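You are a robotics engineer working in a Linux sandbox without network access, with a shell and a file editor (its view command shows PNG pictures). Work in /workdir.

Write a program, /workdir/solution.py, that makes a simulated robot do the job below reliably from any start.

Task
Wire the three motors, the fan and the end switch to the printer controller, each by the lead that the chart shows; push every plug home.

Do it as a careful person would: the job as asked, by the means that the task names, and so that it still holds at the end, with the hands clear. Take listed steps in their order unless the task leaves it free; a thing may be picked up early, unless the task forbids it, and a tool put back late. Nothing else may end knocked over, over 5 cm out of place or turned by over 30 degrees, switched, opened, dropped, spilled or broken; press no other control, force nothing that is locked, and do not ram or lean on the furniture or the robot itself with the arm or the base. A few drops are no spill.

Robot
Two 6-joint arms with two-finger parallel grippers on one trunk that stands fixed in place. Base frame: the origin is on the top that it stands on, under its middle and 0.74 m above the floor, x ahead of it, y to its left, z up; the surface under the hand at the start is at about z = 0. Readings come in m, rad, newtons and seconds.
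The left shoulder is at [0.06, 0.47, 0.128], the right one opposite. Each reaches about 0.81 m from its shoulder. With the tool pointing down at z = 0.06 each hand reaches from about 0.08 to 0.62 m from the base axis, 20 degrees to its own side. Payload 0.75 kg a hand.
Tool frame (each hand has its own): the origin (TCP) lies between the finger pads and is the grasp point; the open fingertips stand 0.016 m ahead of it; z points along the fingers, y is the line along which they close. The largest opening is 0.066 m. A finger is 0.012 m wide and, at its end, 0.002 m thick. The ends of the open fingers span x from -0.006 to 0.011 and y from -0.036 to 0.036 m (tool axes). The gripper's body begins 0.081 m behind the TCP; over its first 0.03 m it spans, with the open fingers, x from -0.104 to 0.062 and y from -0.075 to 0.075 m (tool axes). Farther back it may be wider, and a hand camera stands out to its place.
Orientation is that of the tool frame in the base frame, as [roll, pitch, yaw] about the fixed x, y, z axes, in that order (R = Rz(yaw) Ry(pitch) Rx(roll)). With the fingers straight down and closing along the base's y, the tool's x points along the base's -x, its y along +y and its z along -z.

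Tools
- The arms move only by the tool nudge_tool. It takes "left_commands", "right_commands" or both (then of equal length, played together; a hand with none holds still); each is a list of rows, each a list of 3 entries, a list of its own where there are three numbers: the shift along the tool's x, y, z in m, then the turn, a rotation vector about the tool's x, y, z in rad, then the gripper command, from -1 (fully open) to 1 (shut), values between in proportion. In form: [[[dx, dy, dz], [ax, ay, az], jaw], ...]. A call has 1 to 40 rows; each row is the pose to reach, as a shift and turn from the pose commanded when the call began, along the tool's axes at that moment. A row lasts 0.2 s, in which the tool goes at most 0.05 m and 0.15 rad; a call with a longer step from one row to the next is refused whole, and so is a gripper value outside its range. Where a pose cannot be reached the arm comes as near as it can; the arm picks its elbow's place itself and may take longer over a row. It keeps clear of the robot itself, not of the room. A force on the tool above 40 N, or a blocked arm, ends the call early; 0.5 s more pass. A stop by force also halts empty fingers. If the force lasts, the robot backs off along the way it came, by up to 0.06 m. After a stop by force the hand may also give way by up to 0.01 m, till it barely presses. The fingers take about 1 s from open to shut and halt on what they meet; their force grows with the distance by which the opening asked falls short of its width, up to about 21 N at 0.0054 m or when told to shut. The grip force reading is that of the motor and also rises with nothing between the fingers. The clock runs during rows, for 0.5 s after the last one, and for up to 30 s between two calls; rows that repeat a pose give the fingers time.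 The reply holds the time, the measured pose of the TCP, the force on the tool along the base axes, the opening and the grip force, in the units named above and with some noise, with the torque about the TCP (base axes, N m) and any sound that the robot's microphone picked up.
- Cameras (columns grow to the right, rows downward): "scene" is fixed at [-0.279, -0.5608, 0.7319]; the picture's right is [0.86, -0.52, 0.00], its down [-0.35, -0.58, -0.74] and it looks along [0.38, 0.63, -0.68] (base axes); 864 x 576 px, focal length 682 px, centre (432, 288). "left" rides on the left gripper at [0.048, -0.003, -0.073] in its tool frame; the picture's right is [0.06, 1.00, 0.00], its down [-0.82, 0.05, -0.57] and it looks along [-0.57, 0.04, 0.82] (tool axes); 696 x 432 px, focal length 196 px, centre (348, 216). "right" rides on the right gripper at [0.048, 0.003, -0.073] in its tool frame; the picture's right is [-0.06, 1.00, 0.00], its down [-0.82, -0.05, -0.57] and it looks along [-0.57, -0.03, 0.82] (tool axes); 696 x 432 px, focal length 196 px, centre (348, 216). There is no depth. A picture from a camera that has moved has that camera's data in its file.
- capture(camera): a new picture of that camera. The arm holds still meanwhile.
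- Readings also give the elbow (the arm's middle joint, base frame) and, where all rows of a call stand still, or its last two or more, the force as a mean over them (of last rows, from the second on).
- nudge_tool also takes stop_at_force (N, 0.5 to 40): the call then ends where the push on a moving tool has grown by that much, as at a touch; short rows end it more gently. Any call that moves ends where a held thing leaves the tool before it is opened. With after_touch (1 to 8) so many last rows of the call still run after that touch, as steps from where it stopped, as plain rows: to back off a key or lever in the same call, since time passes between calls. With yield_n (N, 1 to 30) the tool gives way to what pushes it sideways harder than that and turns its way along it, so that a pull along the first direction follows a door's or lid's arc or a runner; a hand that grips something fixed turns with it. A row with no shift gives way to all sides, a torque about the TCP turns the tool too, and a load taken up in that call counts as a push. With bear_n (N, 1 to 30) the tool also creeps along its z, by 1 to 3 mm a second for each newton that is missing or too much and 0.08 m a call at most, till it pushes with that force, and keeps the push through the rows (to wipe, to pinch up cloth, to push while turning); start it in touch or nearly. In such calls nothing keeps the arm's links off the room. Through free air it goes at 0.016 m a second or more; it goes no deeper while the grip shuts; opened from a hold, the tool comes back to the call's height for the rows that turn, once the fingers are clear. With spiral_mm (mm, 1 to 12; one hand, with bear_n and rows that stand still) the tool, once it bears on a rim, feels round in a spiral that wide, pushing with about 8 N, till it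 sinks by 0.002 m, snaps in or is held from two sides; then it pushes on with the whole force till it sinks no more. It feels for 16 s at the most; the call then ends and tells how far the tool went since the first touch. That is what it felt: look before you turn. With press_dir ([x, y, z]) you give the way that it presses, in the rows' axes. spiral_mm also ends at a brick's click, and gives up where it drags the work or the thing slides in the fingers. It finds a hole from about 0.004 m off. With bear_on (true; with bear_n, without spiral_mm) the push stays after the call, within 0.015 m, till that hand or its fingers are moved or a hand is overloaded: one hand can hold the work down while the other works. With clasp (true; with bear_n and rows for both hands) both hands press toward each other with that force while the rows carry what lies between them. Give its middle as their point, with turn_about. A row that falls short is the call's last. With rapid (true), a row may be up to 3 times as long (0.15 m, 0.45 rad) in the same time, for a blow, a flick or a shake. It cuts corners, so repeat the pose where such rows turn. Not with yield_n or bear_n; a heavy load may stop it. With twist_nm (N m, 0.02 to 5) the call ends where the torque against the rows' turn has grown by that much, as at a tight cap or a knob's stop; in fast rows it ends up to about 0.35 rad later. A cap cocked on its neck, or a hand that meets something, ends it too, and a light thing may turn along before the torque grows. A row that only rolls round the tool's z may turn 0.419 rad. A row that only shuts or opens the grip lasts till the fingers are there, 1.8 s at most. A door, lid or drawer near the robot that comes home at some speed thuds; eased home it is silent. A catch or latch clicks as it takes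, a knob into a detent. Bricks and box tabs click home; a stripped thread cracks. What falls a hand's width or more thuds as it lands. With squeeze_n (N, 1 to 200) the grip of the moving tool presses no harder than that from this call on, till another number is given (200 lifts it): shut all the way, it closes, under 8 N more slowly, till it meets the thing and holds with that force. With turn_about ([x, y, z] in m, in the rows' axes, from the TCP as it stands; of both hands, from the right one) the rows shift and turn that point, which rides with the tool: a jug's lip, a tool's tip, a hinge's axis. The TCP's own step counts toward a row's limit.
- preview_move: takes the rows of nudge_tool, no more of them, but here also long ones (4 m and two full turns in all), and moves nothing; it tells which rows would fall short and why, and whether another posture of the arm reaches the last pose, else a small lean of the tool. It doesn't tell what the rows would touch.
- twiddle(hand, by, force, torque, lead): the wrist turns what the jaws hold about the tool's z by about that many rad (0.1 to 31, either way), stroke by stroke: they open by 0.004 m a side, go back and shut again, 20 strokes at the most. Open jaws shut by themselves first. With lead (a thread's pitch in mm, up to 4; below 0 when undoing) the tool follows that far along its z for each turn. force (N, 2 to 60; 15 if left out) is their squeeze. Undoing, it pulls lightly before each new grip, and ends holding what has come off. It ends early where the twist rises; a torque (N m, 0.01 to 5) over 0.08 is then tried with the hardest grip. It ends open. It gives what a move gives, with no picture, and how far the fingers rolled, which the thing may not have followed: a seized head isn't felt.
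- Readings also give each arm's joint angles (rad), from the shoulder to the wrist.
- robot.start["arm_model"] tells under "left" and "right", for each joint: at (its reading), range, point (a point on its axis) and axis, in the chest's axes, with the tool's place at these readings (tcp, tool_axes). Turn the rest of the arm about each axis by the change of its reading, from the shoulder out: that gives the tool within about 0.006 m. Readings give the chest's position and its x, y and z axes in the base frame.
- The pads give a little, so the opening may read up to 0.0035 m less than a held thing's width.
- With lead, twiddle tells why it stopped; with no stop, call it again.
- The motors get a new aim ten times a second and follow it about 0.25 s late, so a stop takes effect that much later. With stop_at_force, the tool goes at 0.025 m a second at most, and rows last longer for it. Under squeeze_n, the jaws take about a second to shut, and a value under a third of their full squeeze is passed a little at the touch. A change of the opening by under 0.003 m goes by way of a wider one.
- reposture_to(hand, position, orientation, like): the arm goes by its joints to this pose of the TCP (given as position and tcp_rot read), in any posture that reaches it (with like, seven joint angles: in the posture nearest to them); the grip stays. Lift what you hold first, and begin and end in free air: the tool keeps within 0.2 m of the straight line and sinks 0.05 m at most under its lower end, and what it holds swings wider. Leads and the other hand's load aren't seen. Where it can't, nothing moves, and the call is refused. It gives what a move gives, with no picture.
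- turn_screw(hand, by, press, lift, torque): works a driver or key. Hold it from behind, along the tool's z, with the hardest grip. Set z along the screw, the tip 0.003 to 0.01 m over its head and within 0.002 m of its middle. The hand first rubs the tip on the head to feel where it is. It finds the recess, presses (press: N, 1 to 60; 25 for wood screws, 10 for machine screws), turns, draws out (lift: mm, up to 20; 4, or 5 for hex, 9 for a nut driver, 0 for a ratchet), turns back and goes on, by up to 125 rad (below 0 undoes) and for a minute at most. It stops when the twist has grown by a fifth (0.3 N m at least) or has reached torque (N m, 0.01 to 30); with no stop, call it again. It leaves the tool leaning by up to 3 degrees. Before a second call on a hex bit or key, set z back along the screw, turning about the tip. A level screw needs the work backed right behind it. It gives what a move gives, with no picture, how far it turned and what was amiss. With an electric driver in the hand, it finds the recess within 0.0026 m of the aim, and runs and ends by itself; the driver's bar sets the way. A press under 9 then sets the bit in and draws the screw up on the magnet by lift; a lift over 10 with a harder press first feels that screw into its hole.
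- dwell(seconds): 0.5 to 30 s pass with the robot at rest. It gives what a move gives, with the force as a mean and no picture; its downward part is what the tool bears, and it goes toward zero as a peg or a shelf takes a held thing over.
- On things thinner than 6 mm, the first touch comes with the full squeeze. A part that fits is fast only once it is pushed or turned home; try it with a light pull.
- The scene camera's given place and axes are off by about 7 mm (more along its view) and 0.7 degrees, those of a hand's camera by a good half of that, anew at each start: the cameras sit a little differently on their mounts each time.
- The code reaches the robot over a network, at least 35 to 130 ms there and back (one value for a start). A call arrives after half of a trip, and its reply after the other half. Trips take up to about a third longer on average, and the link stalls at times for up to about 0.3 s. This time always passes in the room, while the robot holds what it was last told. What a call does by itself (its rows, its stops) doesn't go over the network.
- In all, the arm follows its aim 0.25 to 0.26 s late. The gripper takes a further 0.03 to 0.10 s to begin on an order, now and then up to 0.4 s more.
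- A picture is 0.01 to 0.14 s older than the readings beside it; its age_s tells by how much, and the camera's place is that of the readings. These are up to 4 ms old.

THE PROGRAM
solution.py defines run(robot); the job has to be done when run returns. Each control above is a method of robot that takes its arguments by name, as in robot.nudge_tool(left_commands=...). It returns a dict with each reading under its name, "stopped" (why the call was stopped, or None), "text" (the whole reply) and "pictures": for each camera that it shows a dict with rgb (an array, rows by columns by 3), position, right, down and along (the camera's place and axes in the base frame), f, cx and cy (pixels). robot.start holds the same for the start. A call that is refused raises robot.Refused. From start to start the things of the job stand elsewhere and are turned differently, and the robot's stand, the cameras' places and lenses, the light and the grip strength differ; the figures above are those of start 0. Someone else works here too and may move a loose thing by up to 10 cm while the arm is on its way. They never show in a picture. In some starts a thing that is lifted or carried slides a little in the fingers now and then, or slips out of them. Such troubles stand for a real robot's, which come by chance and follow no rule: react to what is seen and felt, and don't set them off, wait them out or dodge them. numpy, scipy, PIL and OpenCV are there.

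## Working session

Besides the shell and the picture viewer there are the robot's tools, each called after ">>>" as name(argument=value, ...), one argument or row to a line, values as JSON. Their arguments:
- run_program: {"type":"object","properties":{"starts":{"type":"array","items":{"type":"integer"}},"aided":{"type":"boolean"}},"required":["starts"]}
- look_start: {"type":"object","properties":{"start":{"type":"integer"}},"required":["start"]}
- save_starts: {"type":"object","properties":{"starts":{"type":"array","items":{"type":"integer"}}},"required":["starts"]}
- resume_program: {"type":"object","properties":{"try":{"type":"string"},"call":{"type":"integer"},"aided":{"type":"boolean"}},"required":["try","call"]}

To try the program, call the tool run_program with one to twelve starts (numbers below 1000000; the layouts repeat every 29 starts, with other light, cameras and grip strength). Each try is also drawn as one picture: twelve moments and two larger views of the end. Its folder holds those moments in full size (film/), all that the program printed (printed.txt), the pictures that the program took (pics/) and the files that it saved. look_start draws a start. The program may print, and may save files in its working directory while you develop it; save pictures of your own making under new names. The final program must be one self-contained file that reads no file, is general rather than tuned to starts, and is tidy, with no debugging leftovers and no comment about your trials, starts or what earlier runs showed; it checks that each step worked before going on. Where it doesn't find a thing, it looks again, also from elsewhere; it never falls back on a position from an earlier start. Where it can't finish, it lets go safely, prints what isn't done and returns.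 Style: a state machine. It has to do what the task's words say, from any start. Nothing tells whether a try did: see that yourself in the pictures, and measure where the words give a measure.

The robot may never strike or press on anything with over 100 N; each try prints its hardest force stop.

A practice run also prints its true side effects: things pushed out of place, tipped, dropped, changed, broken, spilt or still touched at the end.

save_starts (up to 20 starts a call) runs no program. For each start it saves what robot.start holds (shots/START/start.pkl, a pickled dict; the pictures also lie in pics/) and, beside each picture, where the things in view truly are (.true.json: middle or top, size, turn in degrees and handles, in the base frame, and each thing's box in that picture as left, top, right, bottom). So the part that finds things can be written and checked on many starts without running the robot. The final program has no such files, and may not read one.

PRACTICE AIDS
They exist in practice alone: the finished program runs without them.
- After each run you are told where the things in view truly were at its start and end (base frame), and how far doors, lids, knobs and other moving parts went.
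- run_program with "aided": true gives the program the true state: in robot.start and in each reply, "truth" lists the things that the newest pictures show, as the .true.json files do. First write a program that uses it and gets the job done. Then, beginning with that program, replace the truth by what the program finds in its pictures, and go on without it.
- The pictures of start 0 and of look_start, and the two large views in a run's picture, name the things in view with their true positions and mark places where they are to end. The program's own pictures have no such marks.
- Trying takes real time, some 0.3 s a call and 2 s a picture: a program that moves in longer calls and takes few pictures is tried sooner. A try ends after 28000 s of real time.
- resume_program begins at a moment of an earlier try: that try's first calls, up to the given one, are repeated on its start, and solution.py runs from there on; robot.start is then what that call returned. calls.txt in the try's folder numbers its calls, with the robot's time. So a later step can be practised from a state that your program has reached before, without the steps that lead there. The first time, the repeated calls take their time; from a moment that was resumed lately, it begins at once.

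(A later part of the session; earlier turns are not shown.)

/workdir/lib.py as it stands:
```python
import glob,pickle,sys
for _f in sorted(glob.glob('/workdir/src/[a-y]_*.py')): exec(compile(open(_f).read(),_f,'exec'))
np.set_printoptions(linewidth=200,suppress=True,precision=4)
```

```bash
cd /workdir; d=$(ls -d runs/*start1 | tail -1); head -75 $d/notes.txt | cut -c1-230
```

```text
[5 8s] left 0 {0: 0.0135, 1: 0.0135, 2: 0.0135, 3: 0.0135, 4: 0.0135, 5: 0.011, 6: 0.0085, 7: 0.0135, 8: 0.0085, 9: 0.011} [0.2869 0.0532 0.0153] [ 2.5967  0.1582  3.565   0.5935 24.6487  0.3363]
[7 13s] left 1 {3: 0.0135, 4: 0.0135, 5: 0.011, 6: 0.0085} [0.2892 0.0498 0.0141] [ 0.6095  0.715   2.3466  4.5534 17.1801  5.6287]
[9 15s] left 2 {0: 0.011, 1: 0.0135, 2: 0.0135, 3: 0.0135, 4: 0.0135, 5: 0.011, 6: 0.0085} [0.2886 0.0502 0.0041] [0.5079 0.2365 0.4513 1.3847 2.4323 1.176 ]
[11 19s] left 3 {3: 0.0135, 4: 0.0135, 5: 0.011, 6: 0.0085, 7: 0.0135, 8: 0.0085} [0.2885 0.0499 0.0048] [0.2669 0.2396 0.2024 0.8234 1.4512 0.6417]
[13 23s] left 4 {} [0.2885 0.0499 0.0048] [0.7327 0.1346 0.2366 1.0035 1.232  0.4455]
[13 23s] [-0.2484  0.1107 -0.2649 -0.176   0.6975 -3.8754] [-6.658   1.1237  3.0283] [ 0.1253 -0.2248  0.0688] lag [[ 3.7554 -4.1279  2.6507  8.2085 -2.8609 -5.3562]
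 [ 2.0493  9.3042  4.5616  4.5106  2.3305  4.9379]]
[16 28s] right 0 {0: 0.0135, 1: 0.0135, 2: 0.0135, 3: 0.0135, 4: 0.0135, 5: 0.011, 6: 0.0085, 7: 0.0135, 8: 0.0085, 9: 0.011} [ 0.2847  0.0478 -0.0041] [ 2.4335  0.1811  3.4786  0.4908 22.9083  0.4024]
[18 31s] right 1 {5: 0.011, 6: 0.0085} [0.2879 0.0495 0.0036] [ 1.1609  1.1652  3.7452  7.6052 28.1223  9.6025]
[20 33s] right 2 {4: 0.0135, 5: 0.011, 6: 0.0085, 7: 0.0135, 8: 0.0085, 9: 0.011} [0.2872 0.0488 0.0037] [0.3917 0.3196 0.5509 1.5934 2.1158 1.2357]
[22 37s] right 3 {1: 0.011, 2: 0.0135, 3: 0.0135, 4: 0.0135, 5: 0.011, 6: 0.0085, 8: 0.0085} [0.287  0.0483 0.0055] [0.2205 0.1722 0.2271 0.5714 1.4759 0.4837]
[24 41s] right 4 {8: 0.0085, 9: 0.011} [0.2871 0.0485 0.0047] [0.2125 0.131  0.1969 0.9836 0.9386 0.391 ]
[24 41s] [ 0.9972  0.4413  0.0736 -2.415  -0.5398 -1.224 ] [-5.8332  0.7885  4.4979] [ 0.3066  0.2641 -0.022 ] lag [[-2.5434  6.8018 -3.3188 -0.5546  3.7276 -1.8768]
 [ 1.0051 10.0315  7.4943  3.512   5.4385  1.5302]]
[27 46s] plug [0.2487 0.3552 0.0054] -27.2390625357686 0.7840273938781872 [([0.249, 0.357, 0.006], -28.0), ([0.212, 0.286, 0.006], -28.0)]
[28 48s]  err [-0.7825  0.1863 -0.2887 -3.316  -2.9995  6.1486] [0.4 0.8 4.2]
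[29 49s]  err [ 0.1701  0.2037 -0.4105 -1.3446 -0.5387  5.519 ] [0.1 0.4 4.5]
[30 50s]  err [ 0.0358  0.1798 -2.2974 -3.7493  3.8444  5.0394] [-10.6   6.3  29.8]
[32 52s] width 0.0151
[32 52s] held [ 0.5882  4.6727 13.6904] [ 0.4117  0.3444 -4.3457] 0.4692823105426264 0.035636311388772074
[33 55s]  err [ 0.0543 -0.7885 -0.3    -7.5643 -0.9296 -5.7394]
[34 55s] held [ 0.616   4.5499 13.6916] [ 0.3851  0.7482 -3.961 ] 0.4624885277896991 0.036156025621647964
[34 55s] socket [ 0.3699 -0.2425  1.0004 -0.2261 -0.4598 -0.4937] 0.9999999737344651 -0.04337486518994921
[35 56s]  err 0.012 [ 0.0966 -0.3635  1.2939 -1.3136 -2.6771  1.493 ] [-2.7  4.4  2. ] [ -1.0511   3.4279  -2.9654  -1.7703 -10.9871  -2.7298]
[36 56s]  err 0.008 [-0.3001  0.1366  0.403  -1.9049  1.1778  3.4805] [-2.2  4.9 -0.2] [ -1.8626   2.5673  -2.0856   1.249  -11.3246  -2.7643]
[37 57s]  err 0.005 [ 0.6081 -0.6604  0.2072 -3.7681  0.8127  4.774 ] [-2.6  4.1  1.3] [ -3.7717   4.5343  -4.7573   6.6227 -12.8955  -1.6881]
[38 58s]  err 0.002 [ 0.0232 -0.8626  0.9318  1.4419 -2.5675 -2.4487] [-3.1  4.7  0.8] [ 0.1912  3.9914 -6.7611  3.4654 -8.2521 -1.8324]
[40 59s]  push -0.002 [ 1.1651 -0.2452 -0.7596  0.7163  0.9607 -0.8444] [-4.6  5.6  0.5] [-3.7883  2.3991 -6.0861  1.3274 -6.1886 -4.339 ]
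[41 60s]  push -0.005 [ 1.2335 -1.499  -1.4712  1.0837  5.1804 -7.5074] [-5.9  5.5 -0.3] [-11.4719   2.6842  -7.8543  -0.7692  -9.412   -1.7724]
[42 61s]  push -0.008 [  1.4021  -1.988   -1.7463   4.4024   8.7918 -13.1206] [-10.5   5.7   1.2] [-19.0022   4.0941  -9.5127  -9.4258 -13.5121   0.6588]
[43 62s]  push -0.012 [  1.5453  -3.1351  -2.1602   1.9916  12.5635 -13.8356] [-12.5   5.8   3.2] [-29.2279   6.7407 -13.1231 -14.3142 -14.3935  -5.7636]
[44 63s]  push -0.016 [  1.7679  -4.4143  -3.3621   3.8858  12.8293 -18.1464] [-17.6   8.    4.7] [-42.3376   5.9203 -17.3565 -11.2033 -14.7827 -17.1711]
[45 64s]  push -0.022 [  1.6306  -6.407   -5.1922   7.9734  18.5292 -28.4529] [-21.8   9.1   3.7] [-59.9569   5.3058 -22.5086 -14.9393 -16.9856 -21.5438]
[46 65s]  push -0.028 [  1.806   -8.4243  -6.7018   8.8322  26.8327 -29.8277] [-27.2   9.7   5. ] [-74.855    4.622  -25.0099 -23.8508 -21.1742 -28.2291]
[47 66s]  push -0.034 [  2.2892  -9.827   -7.7935   6.0354  33.6461 -28.5637] [-30.3  10.7   6.3] [-87.5675   7.5845 -30.989  -31.4438 -22.1234 -37.5049]
[48 66s] [([0.269, 0.209, 0.025], 3.0, 89), ([0.215, 0.293, 0.006], 22.0, 90)] [0.2866 0.2233 0.031 ]
[52 70s] [([0.246, 0.219, 0.008], -28.0, 83), ([0.215, 0.293, 0.006], 22.0, 90)] [0.2866 0.2233 0.031 ]
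[54 72s] plug [0.2144 0.2912 0.0054] 22.89322997874937 0.8112334529677447 [([0.246, 0.219, 0.008], -28.0), ([0.215, 0.293, 0.006], 22.0)]
[55 76s]  err [ 0.1047 -1.1735 -0.9765  3.4216 -1.2385  3.9157] [-1.2  5.7 -1.5]
[56 77s]  err [ 0.4337 -0.3401 -0.2334 -0.3179 -3.9083  0.3655] [ 0.3 -0.8  4. ]
[57 78s]  err [ 0.1905  0.2792 -1.9431 -2.7477  7.4886 -0.589 ] [-6.4  6.7 21.5]
[59 79s] width 0.015
[59 79s] held [-1.2581 -1.6474 14.1528] [ 0.216   0.7119 -0.7852] 0.9999999617463946 -0.20779212530005634
[60 83s]  err [-2.3422 -0.1601  6.0149 -3.9772 -5.2238 -0.1804]
[61 83s] held [-1.3191 -1.6772 14.0735] [ 0.2258  1.6257 -0.7113] 0.9999999620362867 -0.20736466767478265
[61 83s] socket [-0.575  -0.1934  0.0881  0.3026 -0.3333 -0.0055] 0.9999999737352877 -0.028646603419023593
[62 84s]  err 0.012 [ 0.6285 -0.594   4.0657 -9.0144 -2.7547 -2.0393] [ 0.5  0.4 -4.5] [  6.4109 -23.5072  -5.3186   1.086    4.5453   2.5138]
[63 84s]  err 0.008 [ 1.5274  1.3134  1.4828 -0.9478  0.9026  2.238 ] [ 0.4 -4.  -4.1] [ -0.6301 -26.6484  -3.6256   3.3362  -4.5255  -3.8461]
[64 85s]  err 0.005 [ 1.6314  0.1201  1.0827 -2.9868  2.6726  3.4965] [ 0.2 -0.7 -3.4] [ -3.8368 -26.0955  -6.9926  11.0644  -4.4927  -6.5118]
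[65 86s]  err 0.002 [-0.0541 -1.3796  0.7925 -2.8337  0.5629  1.5036] [ 0.   1.7 -1.5] [ -0.9612 -12.4633 -11.2631  11.5315  -2.7774  -4.1962]
[67 87s]  push -0.002 [ 1.521   1.3609  0.7586  0.8181  1.382  -1.237 ] [-2.4  5.7  0.7] [ -0.7841   3.0565 -13.89     9.0306   0.2036  -1.6957]
[68 88s]  push -0.005 [ 1.275  -1.4813  0.9757 -2.2166  4.1977 -5.3345] [-3.9  7.1  0.1] [-7.8288  1.0609 -8.665   0.4589 -5.233  -1.9956]
[69 89s]  push -0.008 [ 1.6407 -3.1007  1.0186 -4.2302  6.0998 -9.0633] [-4.3  5.6  1.3] [-13.2545   1.0101  -7.7299  -5.084   -4.9566  -2.5601]
[70 90s]  push -0.012 [ 1.6409 -3.3003  1.0183 -4.2304  6.1004 -9.0627] [-6.3  9.   1.7] [-22.0033   3.9562 -12.7153  -4.2148  -6.3177 -11.8929]
[71 91s]  push -0.016 [  1.5072  -4.2512   0.1731  -0.5578   7.5067 -16.609 ] [-8.9  9.1  2.1] [-30.8445   3.7304 -15.0298  -4.7896  -8.0296 -12.3249]
[72 92s]  push -0.022 [  1.422   -6.9705  -0.655    0.1433  11.7357 -29.2569] [-10.6   9.    1.7] [-42.9577   3.5278 -16.2934  -9.3125  -7.5969  -9.6031]
[73 93s]  push -0.028 [  1.258  -10.6315  -1.4652  -3.8464  15.5299 -33.7053] [-12.3  11.1   1.5] [-55.8744   1.3435 -14.343  -13.7155  -7.1939 -16.6268]
[74 94s]  push -0.034 [  1.4421 -12.8642  -1.7308   1.5401  21.1227 -45.5567] [-14.8  11.8   0.7] [-66.9711   0.6891 -12.1562 -20.047  -14.0761 -10.0547]
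[75 94s] [([0.206, 0.167, 0.007], 248.0, 87), ([0.268, 0.038, 0.03], -2.0, 90)] [0.2865 0.0483 0.0301]
[79 98s] [([0.206, 0.168, 0.007], 248.0, 87), ([0.267, 0.038, 0.006], 166.0, 89)] [0.2865 0.0483 0.0301]
[82 104s] plug [ 0.1831 -0.2052  0.0057] -1.9111506064730335 0.8248899808206795 [([0.182, -0.203, 0.006], -2.0), ([0.179, -0.283, 0.006], -2.0)]
[83 106s]  err [ 2.2726 -2.2635  1.0777  1.1648  6.0426 -9.2397] [0.2 1.3 3.3]
[84 107s]  err [-0.4003 -0.4789  0.3096  0.7294 -5.385  -3.3376] [-1.6  1.2  4.1]
[85 108s]  err [-0.5945 -0.2811 -1.2085  1.0877  4.0901 -1.7996] [-1.5 -1.9 10.4]
[87 109s] width 0.0149
[87 109s] held [ 0.2902 -0.1205 12.8531] [ 0.5433  0.5825 -0.568 ] 0.9999999621013894 -0.10409319623858324
[88 112s]  err [ 2.3794 -0.7073  1.2267 -3.3113 -3.0467  2.9729]
[89 112s] held [ 0.3227 -0.0989 12.6629] [ 0.6042  1.0072 -0.7656] 0.9999999622625079 -0.10321373786677396
[89 112s] socket [-0.1483 -0.0838 -0.1755 -0.4287 -0.3257  0.0455] 0.9999999721775684 -0.05291346755457459
[90 113s]  err 0.012 [ 0.6137  0.2265  0.134  -5.7201 -1.2247 -2.4098] [-2.4 -4.1  1.1] [ -5.5566  17.1312 -16.7063   0.2127   3.2065  -9.454 ]
[91 113s]  err 0.008 [-0.431   0.9307 -0.6641  1.3215  0.678  -2.7969] [-2.9 -5.1 -0.3] [ -3.6307  18.845  -16.1035   0.6603  10.6077  -4.4711]
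[92 114s]  err 0.005 [ 0.0091 -0.5749  0.4625  3.2934  0.5494 -2.1408] [-3.9 -4.6  0.9] [ -6.715   13.482  -12.8493   3.8946  -1.9312  -7.7427]
[93 115s]  err 0.002 [-0.0762 -0.4797  0.1698  3.5688  2.4543 -3.1281] [-3.8 -4.2  0. ] [ -8.3955  12.6376 -12.2068   7.3565  -3.3205  -9.4519]
[95 116s]  push -0.002 [ 1.0008  0.6436 -0.7592  4.7378  1.5656 -1.7341] [-3.6 -4.4  1.1] [ -8.9478  13.7222 -15.5197   4.5091   2.9272 -13.2162]
[96 117s]  push -0.005 [ 1.7759  0.9142 -0.5045  0.6232  6.5964  5.5926] [-6.9 -5.4 -0.8] [-13.2918  16.2576 -15.5223  -4.5692   9.2396  -2.0246]
```

```bash
cd /workdir; wc -l src/*.py exp1.py dev.py lib.py; cat src/a_base.py src/c_arm.py
```

```text
  110 src/a_base.py
  289 src/b_vision.py
  235 src/c_arm.py
   42 exp1.py
   36 dev.py
    3 lib.py
  715 total
import collections
import itertools

import cv2
import numpy as np
from scipy.spatial.transform import Rotation

HANDS = ("left", "right")
SIDE = {"left": 1.0, "right": -1.0}
HUES = {"red": 3.0, "yellow": 50.0, "green": 120.0, "blue": 219.0, "purple": 270.0}
DEG = np.pi / 180
UP = np.array([0.0, 0.0, 1.0])
OPEN = 0.066

# A plug's frame lies in the middle of its coloured body: x toward the nose, z across the flat sides.
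BODY = np.array([0.012, 0.008, 0.006])
FILLET = 0.0013
NOSE = 0.008
BOOT = 0.009

# A socket's frame lies in the middle of its mouth: x inward, z up.
SOCKET_Z = 0.030
COLLAR = np.array([0.0032, 0.011, 0.0079])
MOUTH_HEIGHT = 0.0061
MOUTH_WIDTH = {"X": 0.0135, "Y": 0.0135, "Z": 0.0135, "STOP": 0.011, "FAN": 0.0085}
ROW = np.array([0.27, 0.175, 0.08, 0.04, 0.0, -0.04, -0.08, -0.175, -0.265, -0.35])


# ---------------------------------------------------------------- geometry

def turn(vector):
    """Rotation matrix of a rotation vector."""
    return cv2.Rodrigues(np.asarray(vector, float))[0]


def angle_of(matrix):
    """Rotation vector of a rotation matrix."""
    return Rotation.from_matrix(matrix).as_rotvec()


def yawed(angle):
    return turn([0.0, 0.0, angle])


def attitude(yaw, tilt):
    """Tool axes with the fingers pointing down, leaning forward by tilt, and facing yaw."""
    return yawed(yaw) @ turn([0.0, -tilt, 0.0]) @ np.diag([-1.0, 1.0, -1.0])


def wrap(angle):
    return (angle + np.pi) % (2 * np.pi) - np.pi


class Pose:
    """A position p and axes R (columns)."""

    def __init__(self, p, R):
        self.p, self.R = np.array(p, float), np.array(R, float)

    def __matmul__(self, other):
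        return Pose(self.p + self.R @ other.p, self.R @ other.R)

    def __call__(self, points):
        return np.asarray(points) @ self.R.T + self.p

    def inverse(self):
        return Pose(-self.R.T @ self.p, self.R.T)

    def moved(self, step):
        """Shifted by step[:3] and turned by step[3:6], both in the outer axes."""
        return Pose(self.p + step[:3], turn(step[3:6]) @ self.R if len(step) > 3 else self.R)

    def nudged(self, step):
        """Shifted by step[:3] and turned by step[3:6], both in its own axes."""
        return self @ Pose(step[:3], turn(step[3:6]) if len(step) > 3 else np.eye(3))

    def to(self, other):
        """The step in the outer axes that leads to the other pose."""
        return np.r_[other.p - self.p, angle_of(other.R @ self.R.T)]

    @property
    def yaw(self):
        return np.arctan2(self.R[1, 0], self.R[0, 0])


def jacobian(function, x, step=1e-5):
    value = function(x)
    return value, np.stack([(function(x + d) - value) / step for d in np.eye(len(x)) * step], -1)


def box_corners(half):
    return np.array(list(itertools.product((-1, 1), repeat=3))) * half


def box_outline(middle, half, eye, fillet=0.0):
    """The edges that bound a rounded box's silhouette, each as (start, end, point inside, sign)."""
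    edges, half = [], half - fillet
    for k in range(3):
        i, j = (k + 1) % 3, (k + 2) % 3
        for a, b in itertools.product((-1, 1), repeat=2):
            if (a * (eye[i] - middle[i]) > half[i] + fillet) != (b * (eye[j] - middle[j]) > half[j] + fillet):
                corner, outward = np.zeros(3), np.zeros(3)
                corner[i], corner[j] = a * half[i], b * half[j]
                sight = middle + corner - eye
                outward[i], outward[j] = sight[j], -sight[i]
                outward *= np.sign(a * outward[i] + b * outward[j]) / np.linalg.norm(outward)
                corner += middle + fillet * outward
                along = np.eye(3)[k] * half[k]
                edges.append((corner - along, corner + along, middle, 1.0))
    return edges


# ---------------------------------------------------------------- arms

class Unreachable(Exception):
    pass


class Arm:
    """One arm, moved in true coordinates: it makes up for the joints' zero errors and friction."""

    JOINTS = [0, 1, 3, 4, 5, 6]

    def __init__(self, robot, hand):
        self.robot, self.hand = robot, hand
        start, model = robot.start, robot.start["arm_model"][hand]
        chest = Pose(start["chest position"], Rotation.from_matrix(np.array(start["chest axes"]).T).as_matrix())
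        self.zero = np.array(model["at"])[self.JOINTS]
        self.limits = np.array(model["range"])[self.JOINTS]
        self.pivots = chest(np.array(model["point"])[self.JOINTS])
        axes = np.array(model["axis"])[self.JOINTS] @ chest.R.T
        self.axes = axes / np.linalg.norm(axes, axis=1, keepdims=True)
        self.tool = chest @ Pose(model["tcp"], Rotation.from_matrix(np.array(model["tool_axes"]).T).as_matrix())
        self.mount = self.tool.inverse() @ camera_pose(start["pictures"][hand])
        self.errors = np.zeros(12)
        self.opening = OPEN
        self.read(start)
        self.aim = self.joints.copy()
        self.heading = np.zeros(6)
        # For each joint: by how much its aim is off, and by how much it trails that aim.
        self.lag = np.stack([np.zeros(6), [0.003, 0.012, 0.006, 0.003, 0.004, 0.005]], 1)
        self.lag_doubt = np.tile(np.diag([0.004, 0.003]) ** 2, (6, 1, 1))

    def read(self, reply):
        self.reply = reply
        self.width = reply[self.hand + "_width"]
        self.force = np.array(reply[self.hand + "_ft_force"])
        read = Pose(reply[self.hand + "_position"],
                    Rotation.from_euler("xyz", reply[self.hand + "_tcp_rot"]).as_matrix())
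        self.joints = self.solve(read, np.array(reply[self.hand + "_joint angles"])[self.JOINTS])[0]

    def forward(self, joints):
        """The tool's pose and its Jacobian."""
        R, shift, pivots, axes = np.eye(3), np.zeros(3), [], []
        for pivot, axis, angle in zip(self.pivots, self.axes, joints - self.zero):
            pivots.append(R @ pivot + shift)
            axes.append(R @ axis)
            R = R @ turn(axis * angle)
            shift = pivots[-1] - R @ pivot
        pose = Pose(shift, R) @ self.tool
        return pose, np.vstack([np.cross(axes, pose.p - np.array(pivots)).T, np.array(axes).T])

    def solve(self, goal, joints):
        """The joint angles near these that give the pose, and whether they do."""
        for _ in range(25):
            pose, slope = self.forward(joints)
            miss = pose.to(goal)
            if np.abs(miss).max() < 2e-6:
                return joints, True
            step = np.linalg.solve(slope.T @ slope + 1e-6 * np.eye(6), slope.T @ miss)
            joints = joints + step * min(1.0, 0.35 / np.abs(step).max())
        return joints, False

    def joints_for(self, pose, near, margin=0.02):
        """The joint readings at which the tool truly has this pose, or None."""
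        joints, solved = self.solve(pose, near + self.errors[:6])
        joints = joints - self.errors[:6]
        inside = np.all((joints > self.limits[:, 0] + margin) & (joints < self.limits[:, 1] - margin))
        return joints if solved and inside else None

    @property
    def pose(self):
        return self.forward(self.joints + self.errors[:6])[0]

    def camera(self, joints, errors):
        """The camera's true pose, and how it changes with each of the errors."""
        tool, slope = self.forward(joints + errors[:6])
        camera = tool.nudged(errors[6:]) @ self.mount
        slope = np.hstack([slope, np.kron(np.eye(2), tool.R)])
        slope[:3] += np.cross(slope[3:].T, camera.p - tool.p).T
        return camera, slope

    def look(self):
        picture = self.robot.capture(camera=self.hand)["pictures"][self.hand]
        joints = self.solve(camera_pose(picture) @ self.mount.inverse(), self.joints)[0]
        view = View(picture, self.camera(joints, self.errors)[0])
        view.joints, view.tool = joints, self.forward(joints + self.errors[:6])[0]
        return view

    def send(self, aims, **options):
        """Plays these joint aims, one to a row. Returns whether all were played."""
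        jaw = 1.0 - 2.0 * self.opening / OPEN
        poses = [self.forward(self.aim)[0]]
        for aim in aims:
            step = poses[-1].to(self.forward(aim)[0])
            parts = int(max(np.linalg.norm(step[:3]) / 0.048, np.linalg.norm(step[3:]) / 0.14)) + 1
            poses += [poses[-1].moved(step * (k + 1) / parts) for k in range(parts)]
        for first in range(0, len(poses) - 1, 40):
            steps = [poses[first].inverse() @ pose for pose in poses[first + 1:first + 41]]
            rows = [[step.p.tolist(), angle_of(step.R).tolist(), jaw] for step in steps]
            self.read(self.robot.nudge_tool(**{self.hand + "_commands": rows}, **options))
            if self.reply["stopped"]:
                self.aim, self.heading = self.joints.copy(), np.zeros(6)
                self.lag[:, 0], self.lag_doubt[:, 0, 0] = 0.0, 0.004 ** 2
                return False
        self.aim = aims[-1]
        return True

    def route(self, goals, pace):
        """The joint angles along straight lines through these poses, a row apart."""
        pose, path = self.pose, [self.joints]
        for goal in goals:
            step = pose.to(goal)
            parts = int(max(np.linalg.norm(step[:3]) / pace, np.linalg.norm(step[3:]) / 0.11)) + 1
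            for k in range(parts):
                joints = self.joints_for(pose.moved(step * (k + 1) / parts), path[-1], 0.0)
                if joints is None or np.abs(joints - path[-1]).max() > 0.7:
                    raise Unreachable(f"the {self.hand} hand can't get to {np.round(goal.p, 3)}")
                path.append(joints)
            pose = goal
        return path

    def move(self, *goals, pace=0.03, opening=None, hold=1, free=True, **options):
        """Moves through these poses, leading each joint by its friction. Returns whether it got through."""
        if opening is not None:
            self.opening = opening
        path, aims, before = self.route(goals, pace), [], self.joints
        for last, joints in zip(path, path[1:]):
            self.heading = (self.heading + (joints - last) / 0.0008).clip(-1, 1)
            aims.append(joints + self.lag[:, 0] + self.heading * self.lag[:, 1])
        if not self.send(aims + aims[-1:] * hold, **options):
            return False
        if free:
            self.learn_lag(np.abs(self.joints - before))
        return True

    def learn_lag(self, travel):
        for k in range(6):
            doubt = self.lag_doubt[k]
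            doubt += np.diag([0.0008 + 0.006 * min(travel.max(), 0.6), 0.0003]) ** 2
            if abs(self.heading[k]) == 1:
                row = np.array([1.0, self.heading[k]])
                gain = doubt @ row / (row @ doubt @ row + 0.0013 ** 2)
                self.lag[k] += gain * np.clip(self.aim[k] - self.joints[k] - row @ self.lag[k], -0.012, 0.012)
                doubt -= np.outer(gain, row @ doubt)
        self.lag[:, 1] = self.lag[:, 1].clip(0.0005, 0.025)

    def grip(self, opening, rows=3):
        self.opening = opening
        return self.send([self.aim] * rows)


# ---------------------------------------------------------------- calibration

class Survey:
    """Finds the row of sockets and both arms' errors together, from all sightings of sockets."""

    ARM_SPREAD = [0.02, 0.01, 0.01, 0.045, 0.03, 0.045] + [0.006] * 3 + [0.006] * 3

    def __init__(self, arms):
        self.arms, self.sightings = arms, []
        self.spread = np.array(self.ARM_SPREAD * 2 + [0.03, 0.2, 0.06])
        self.guess, self.state = np.zeros(27), np.zeros(27)
        self.covariance = np.diag(self.spread ** 2)

    @property
    def row(self):
        return Pose([*self.state[24:26], SOCKET_Z], yawed(self.state[26]))

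    def socket(self, index):
        return self.row.nudged([0.0, ROW[index], 0.0])

    @property
    def mouths(self):
        return self.row(ROW[:, None] * [0.0, 1.0, 0.0])

    def camera(self, hand, joints):
        """The camera's pose, and how it moves against the row with each unknown."""
        first = 12 * HANDS.index(hand)
        camera, own = self.arms[hand].camera(joints, self.state[first:first + 12])
        slope = np.zeros((6, 27))
        slope[:, first:first + 12] = own
        slope[:2, 24:26] = -np.eye(2)
        slope[:, 26] = -np.r_[np.cross(UP, camera.p - self.row.p), UP]
        return camera, slope

    def doubt(self, hand, joints):
        slope = self.camera(hand, joints)[1]
        return slope @ self.covariance @ slope.T

    def sight(self, hand, view, at_least=1):
        """Takes in the empty sockets that a picture shows. Returns {socket: its width}."""
        mouths = find_mouths(view)
        if len(mouths) < at_least:
            return {}
        if not self.sightings:
            places = view.at_height(mouths[:, :2], SOCKET_Z)
            near = np.linalg.norm(places - view.pose.p, axis=1) < 0.45
            if near.sum() < at_least:
                return {}
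            self.guess[24:26] = self.state[24:26] = np.median(places[near, :2], 0)
        prior = self.doubt(hand, view.joints) + np.diag([0.0006] * 3 + [0.004] * 3) ** 2
        pairs, view.pose = match_mouths(view, mouths, self.mouths, prior)
        found = {}
        for index, mouth in pairs.items():
            start = self.socket(index)
            start.p = view.pose.p + view.rays(mouths[mouth, :2]) * view.f / view.scale(start.p)
            fit, width = max(((fit_socket(view, start, width), width) for width in set(MOUTH_WIDTH.values())),
                             key=lambda trial: trial[0].share)
            if fit.share > 0.6:
                found[index] = (view.project(fit.pose.p), width)
        if len(found) >= at_least:
            self.add(hand, view, {index: pixel for index, (pixel, _) in found.items()})
        else:
            found = {}
        view.pose = self.camera(hand, view.joints)[0]
        return {index: width for index, (_, width) in found.items()}

    def add(self, hand, view, pixels):
        self.sightings.append((hand, view.joints, list(pixels), np.array(list(pixels.values()))))
        for tolerance in (8.0, 2.0, 0.6, 0.6) if len(self.sightings) < 14 else (0.6, 0.6):
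            normal = np.diag(self.spread ** -2)
            gradient = normal @ (self.state - self.guess)
            for hand, joints, indices, seen in self.sightings:
                camera, slope = self.camera(hand, joints)
                points = self.mouths[indices]
                miss, change = jacobian(lambda x: (view.project(points, camera.moved(x)) - seen).ravel(), np.zeros(6))
                change = change @ slope
                weight = 1 / (1 + (miss / tolerance) ** 2) / 0.25 ** 2
                normal += change.T * weight @ change
                gradient += change.T * weight @ miss
            self.covariance = np.linalg.inv(normal)
            self.state -= self.covariance @ gradient
        for k, hand in enumerate(HANDS):
            self.arms[hand].errors = self.state[12 * k:12 * k + 12].copy()
```

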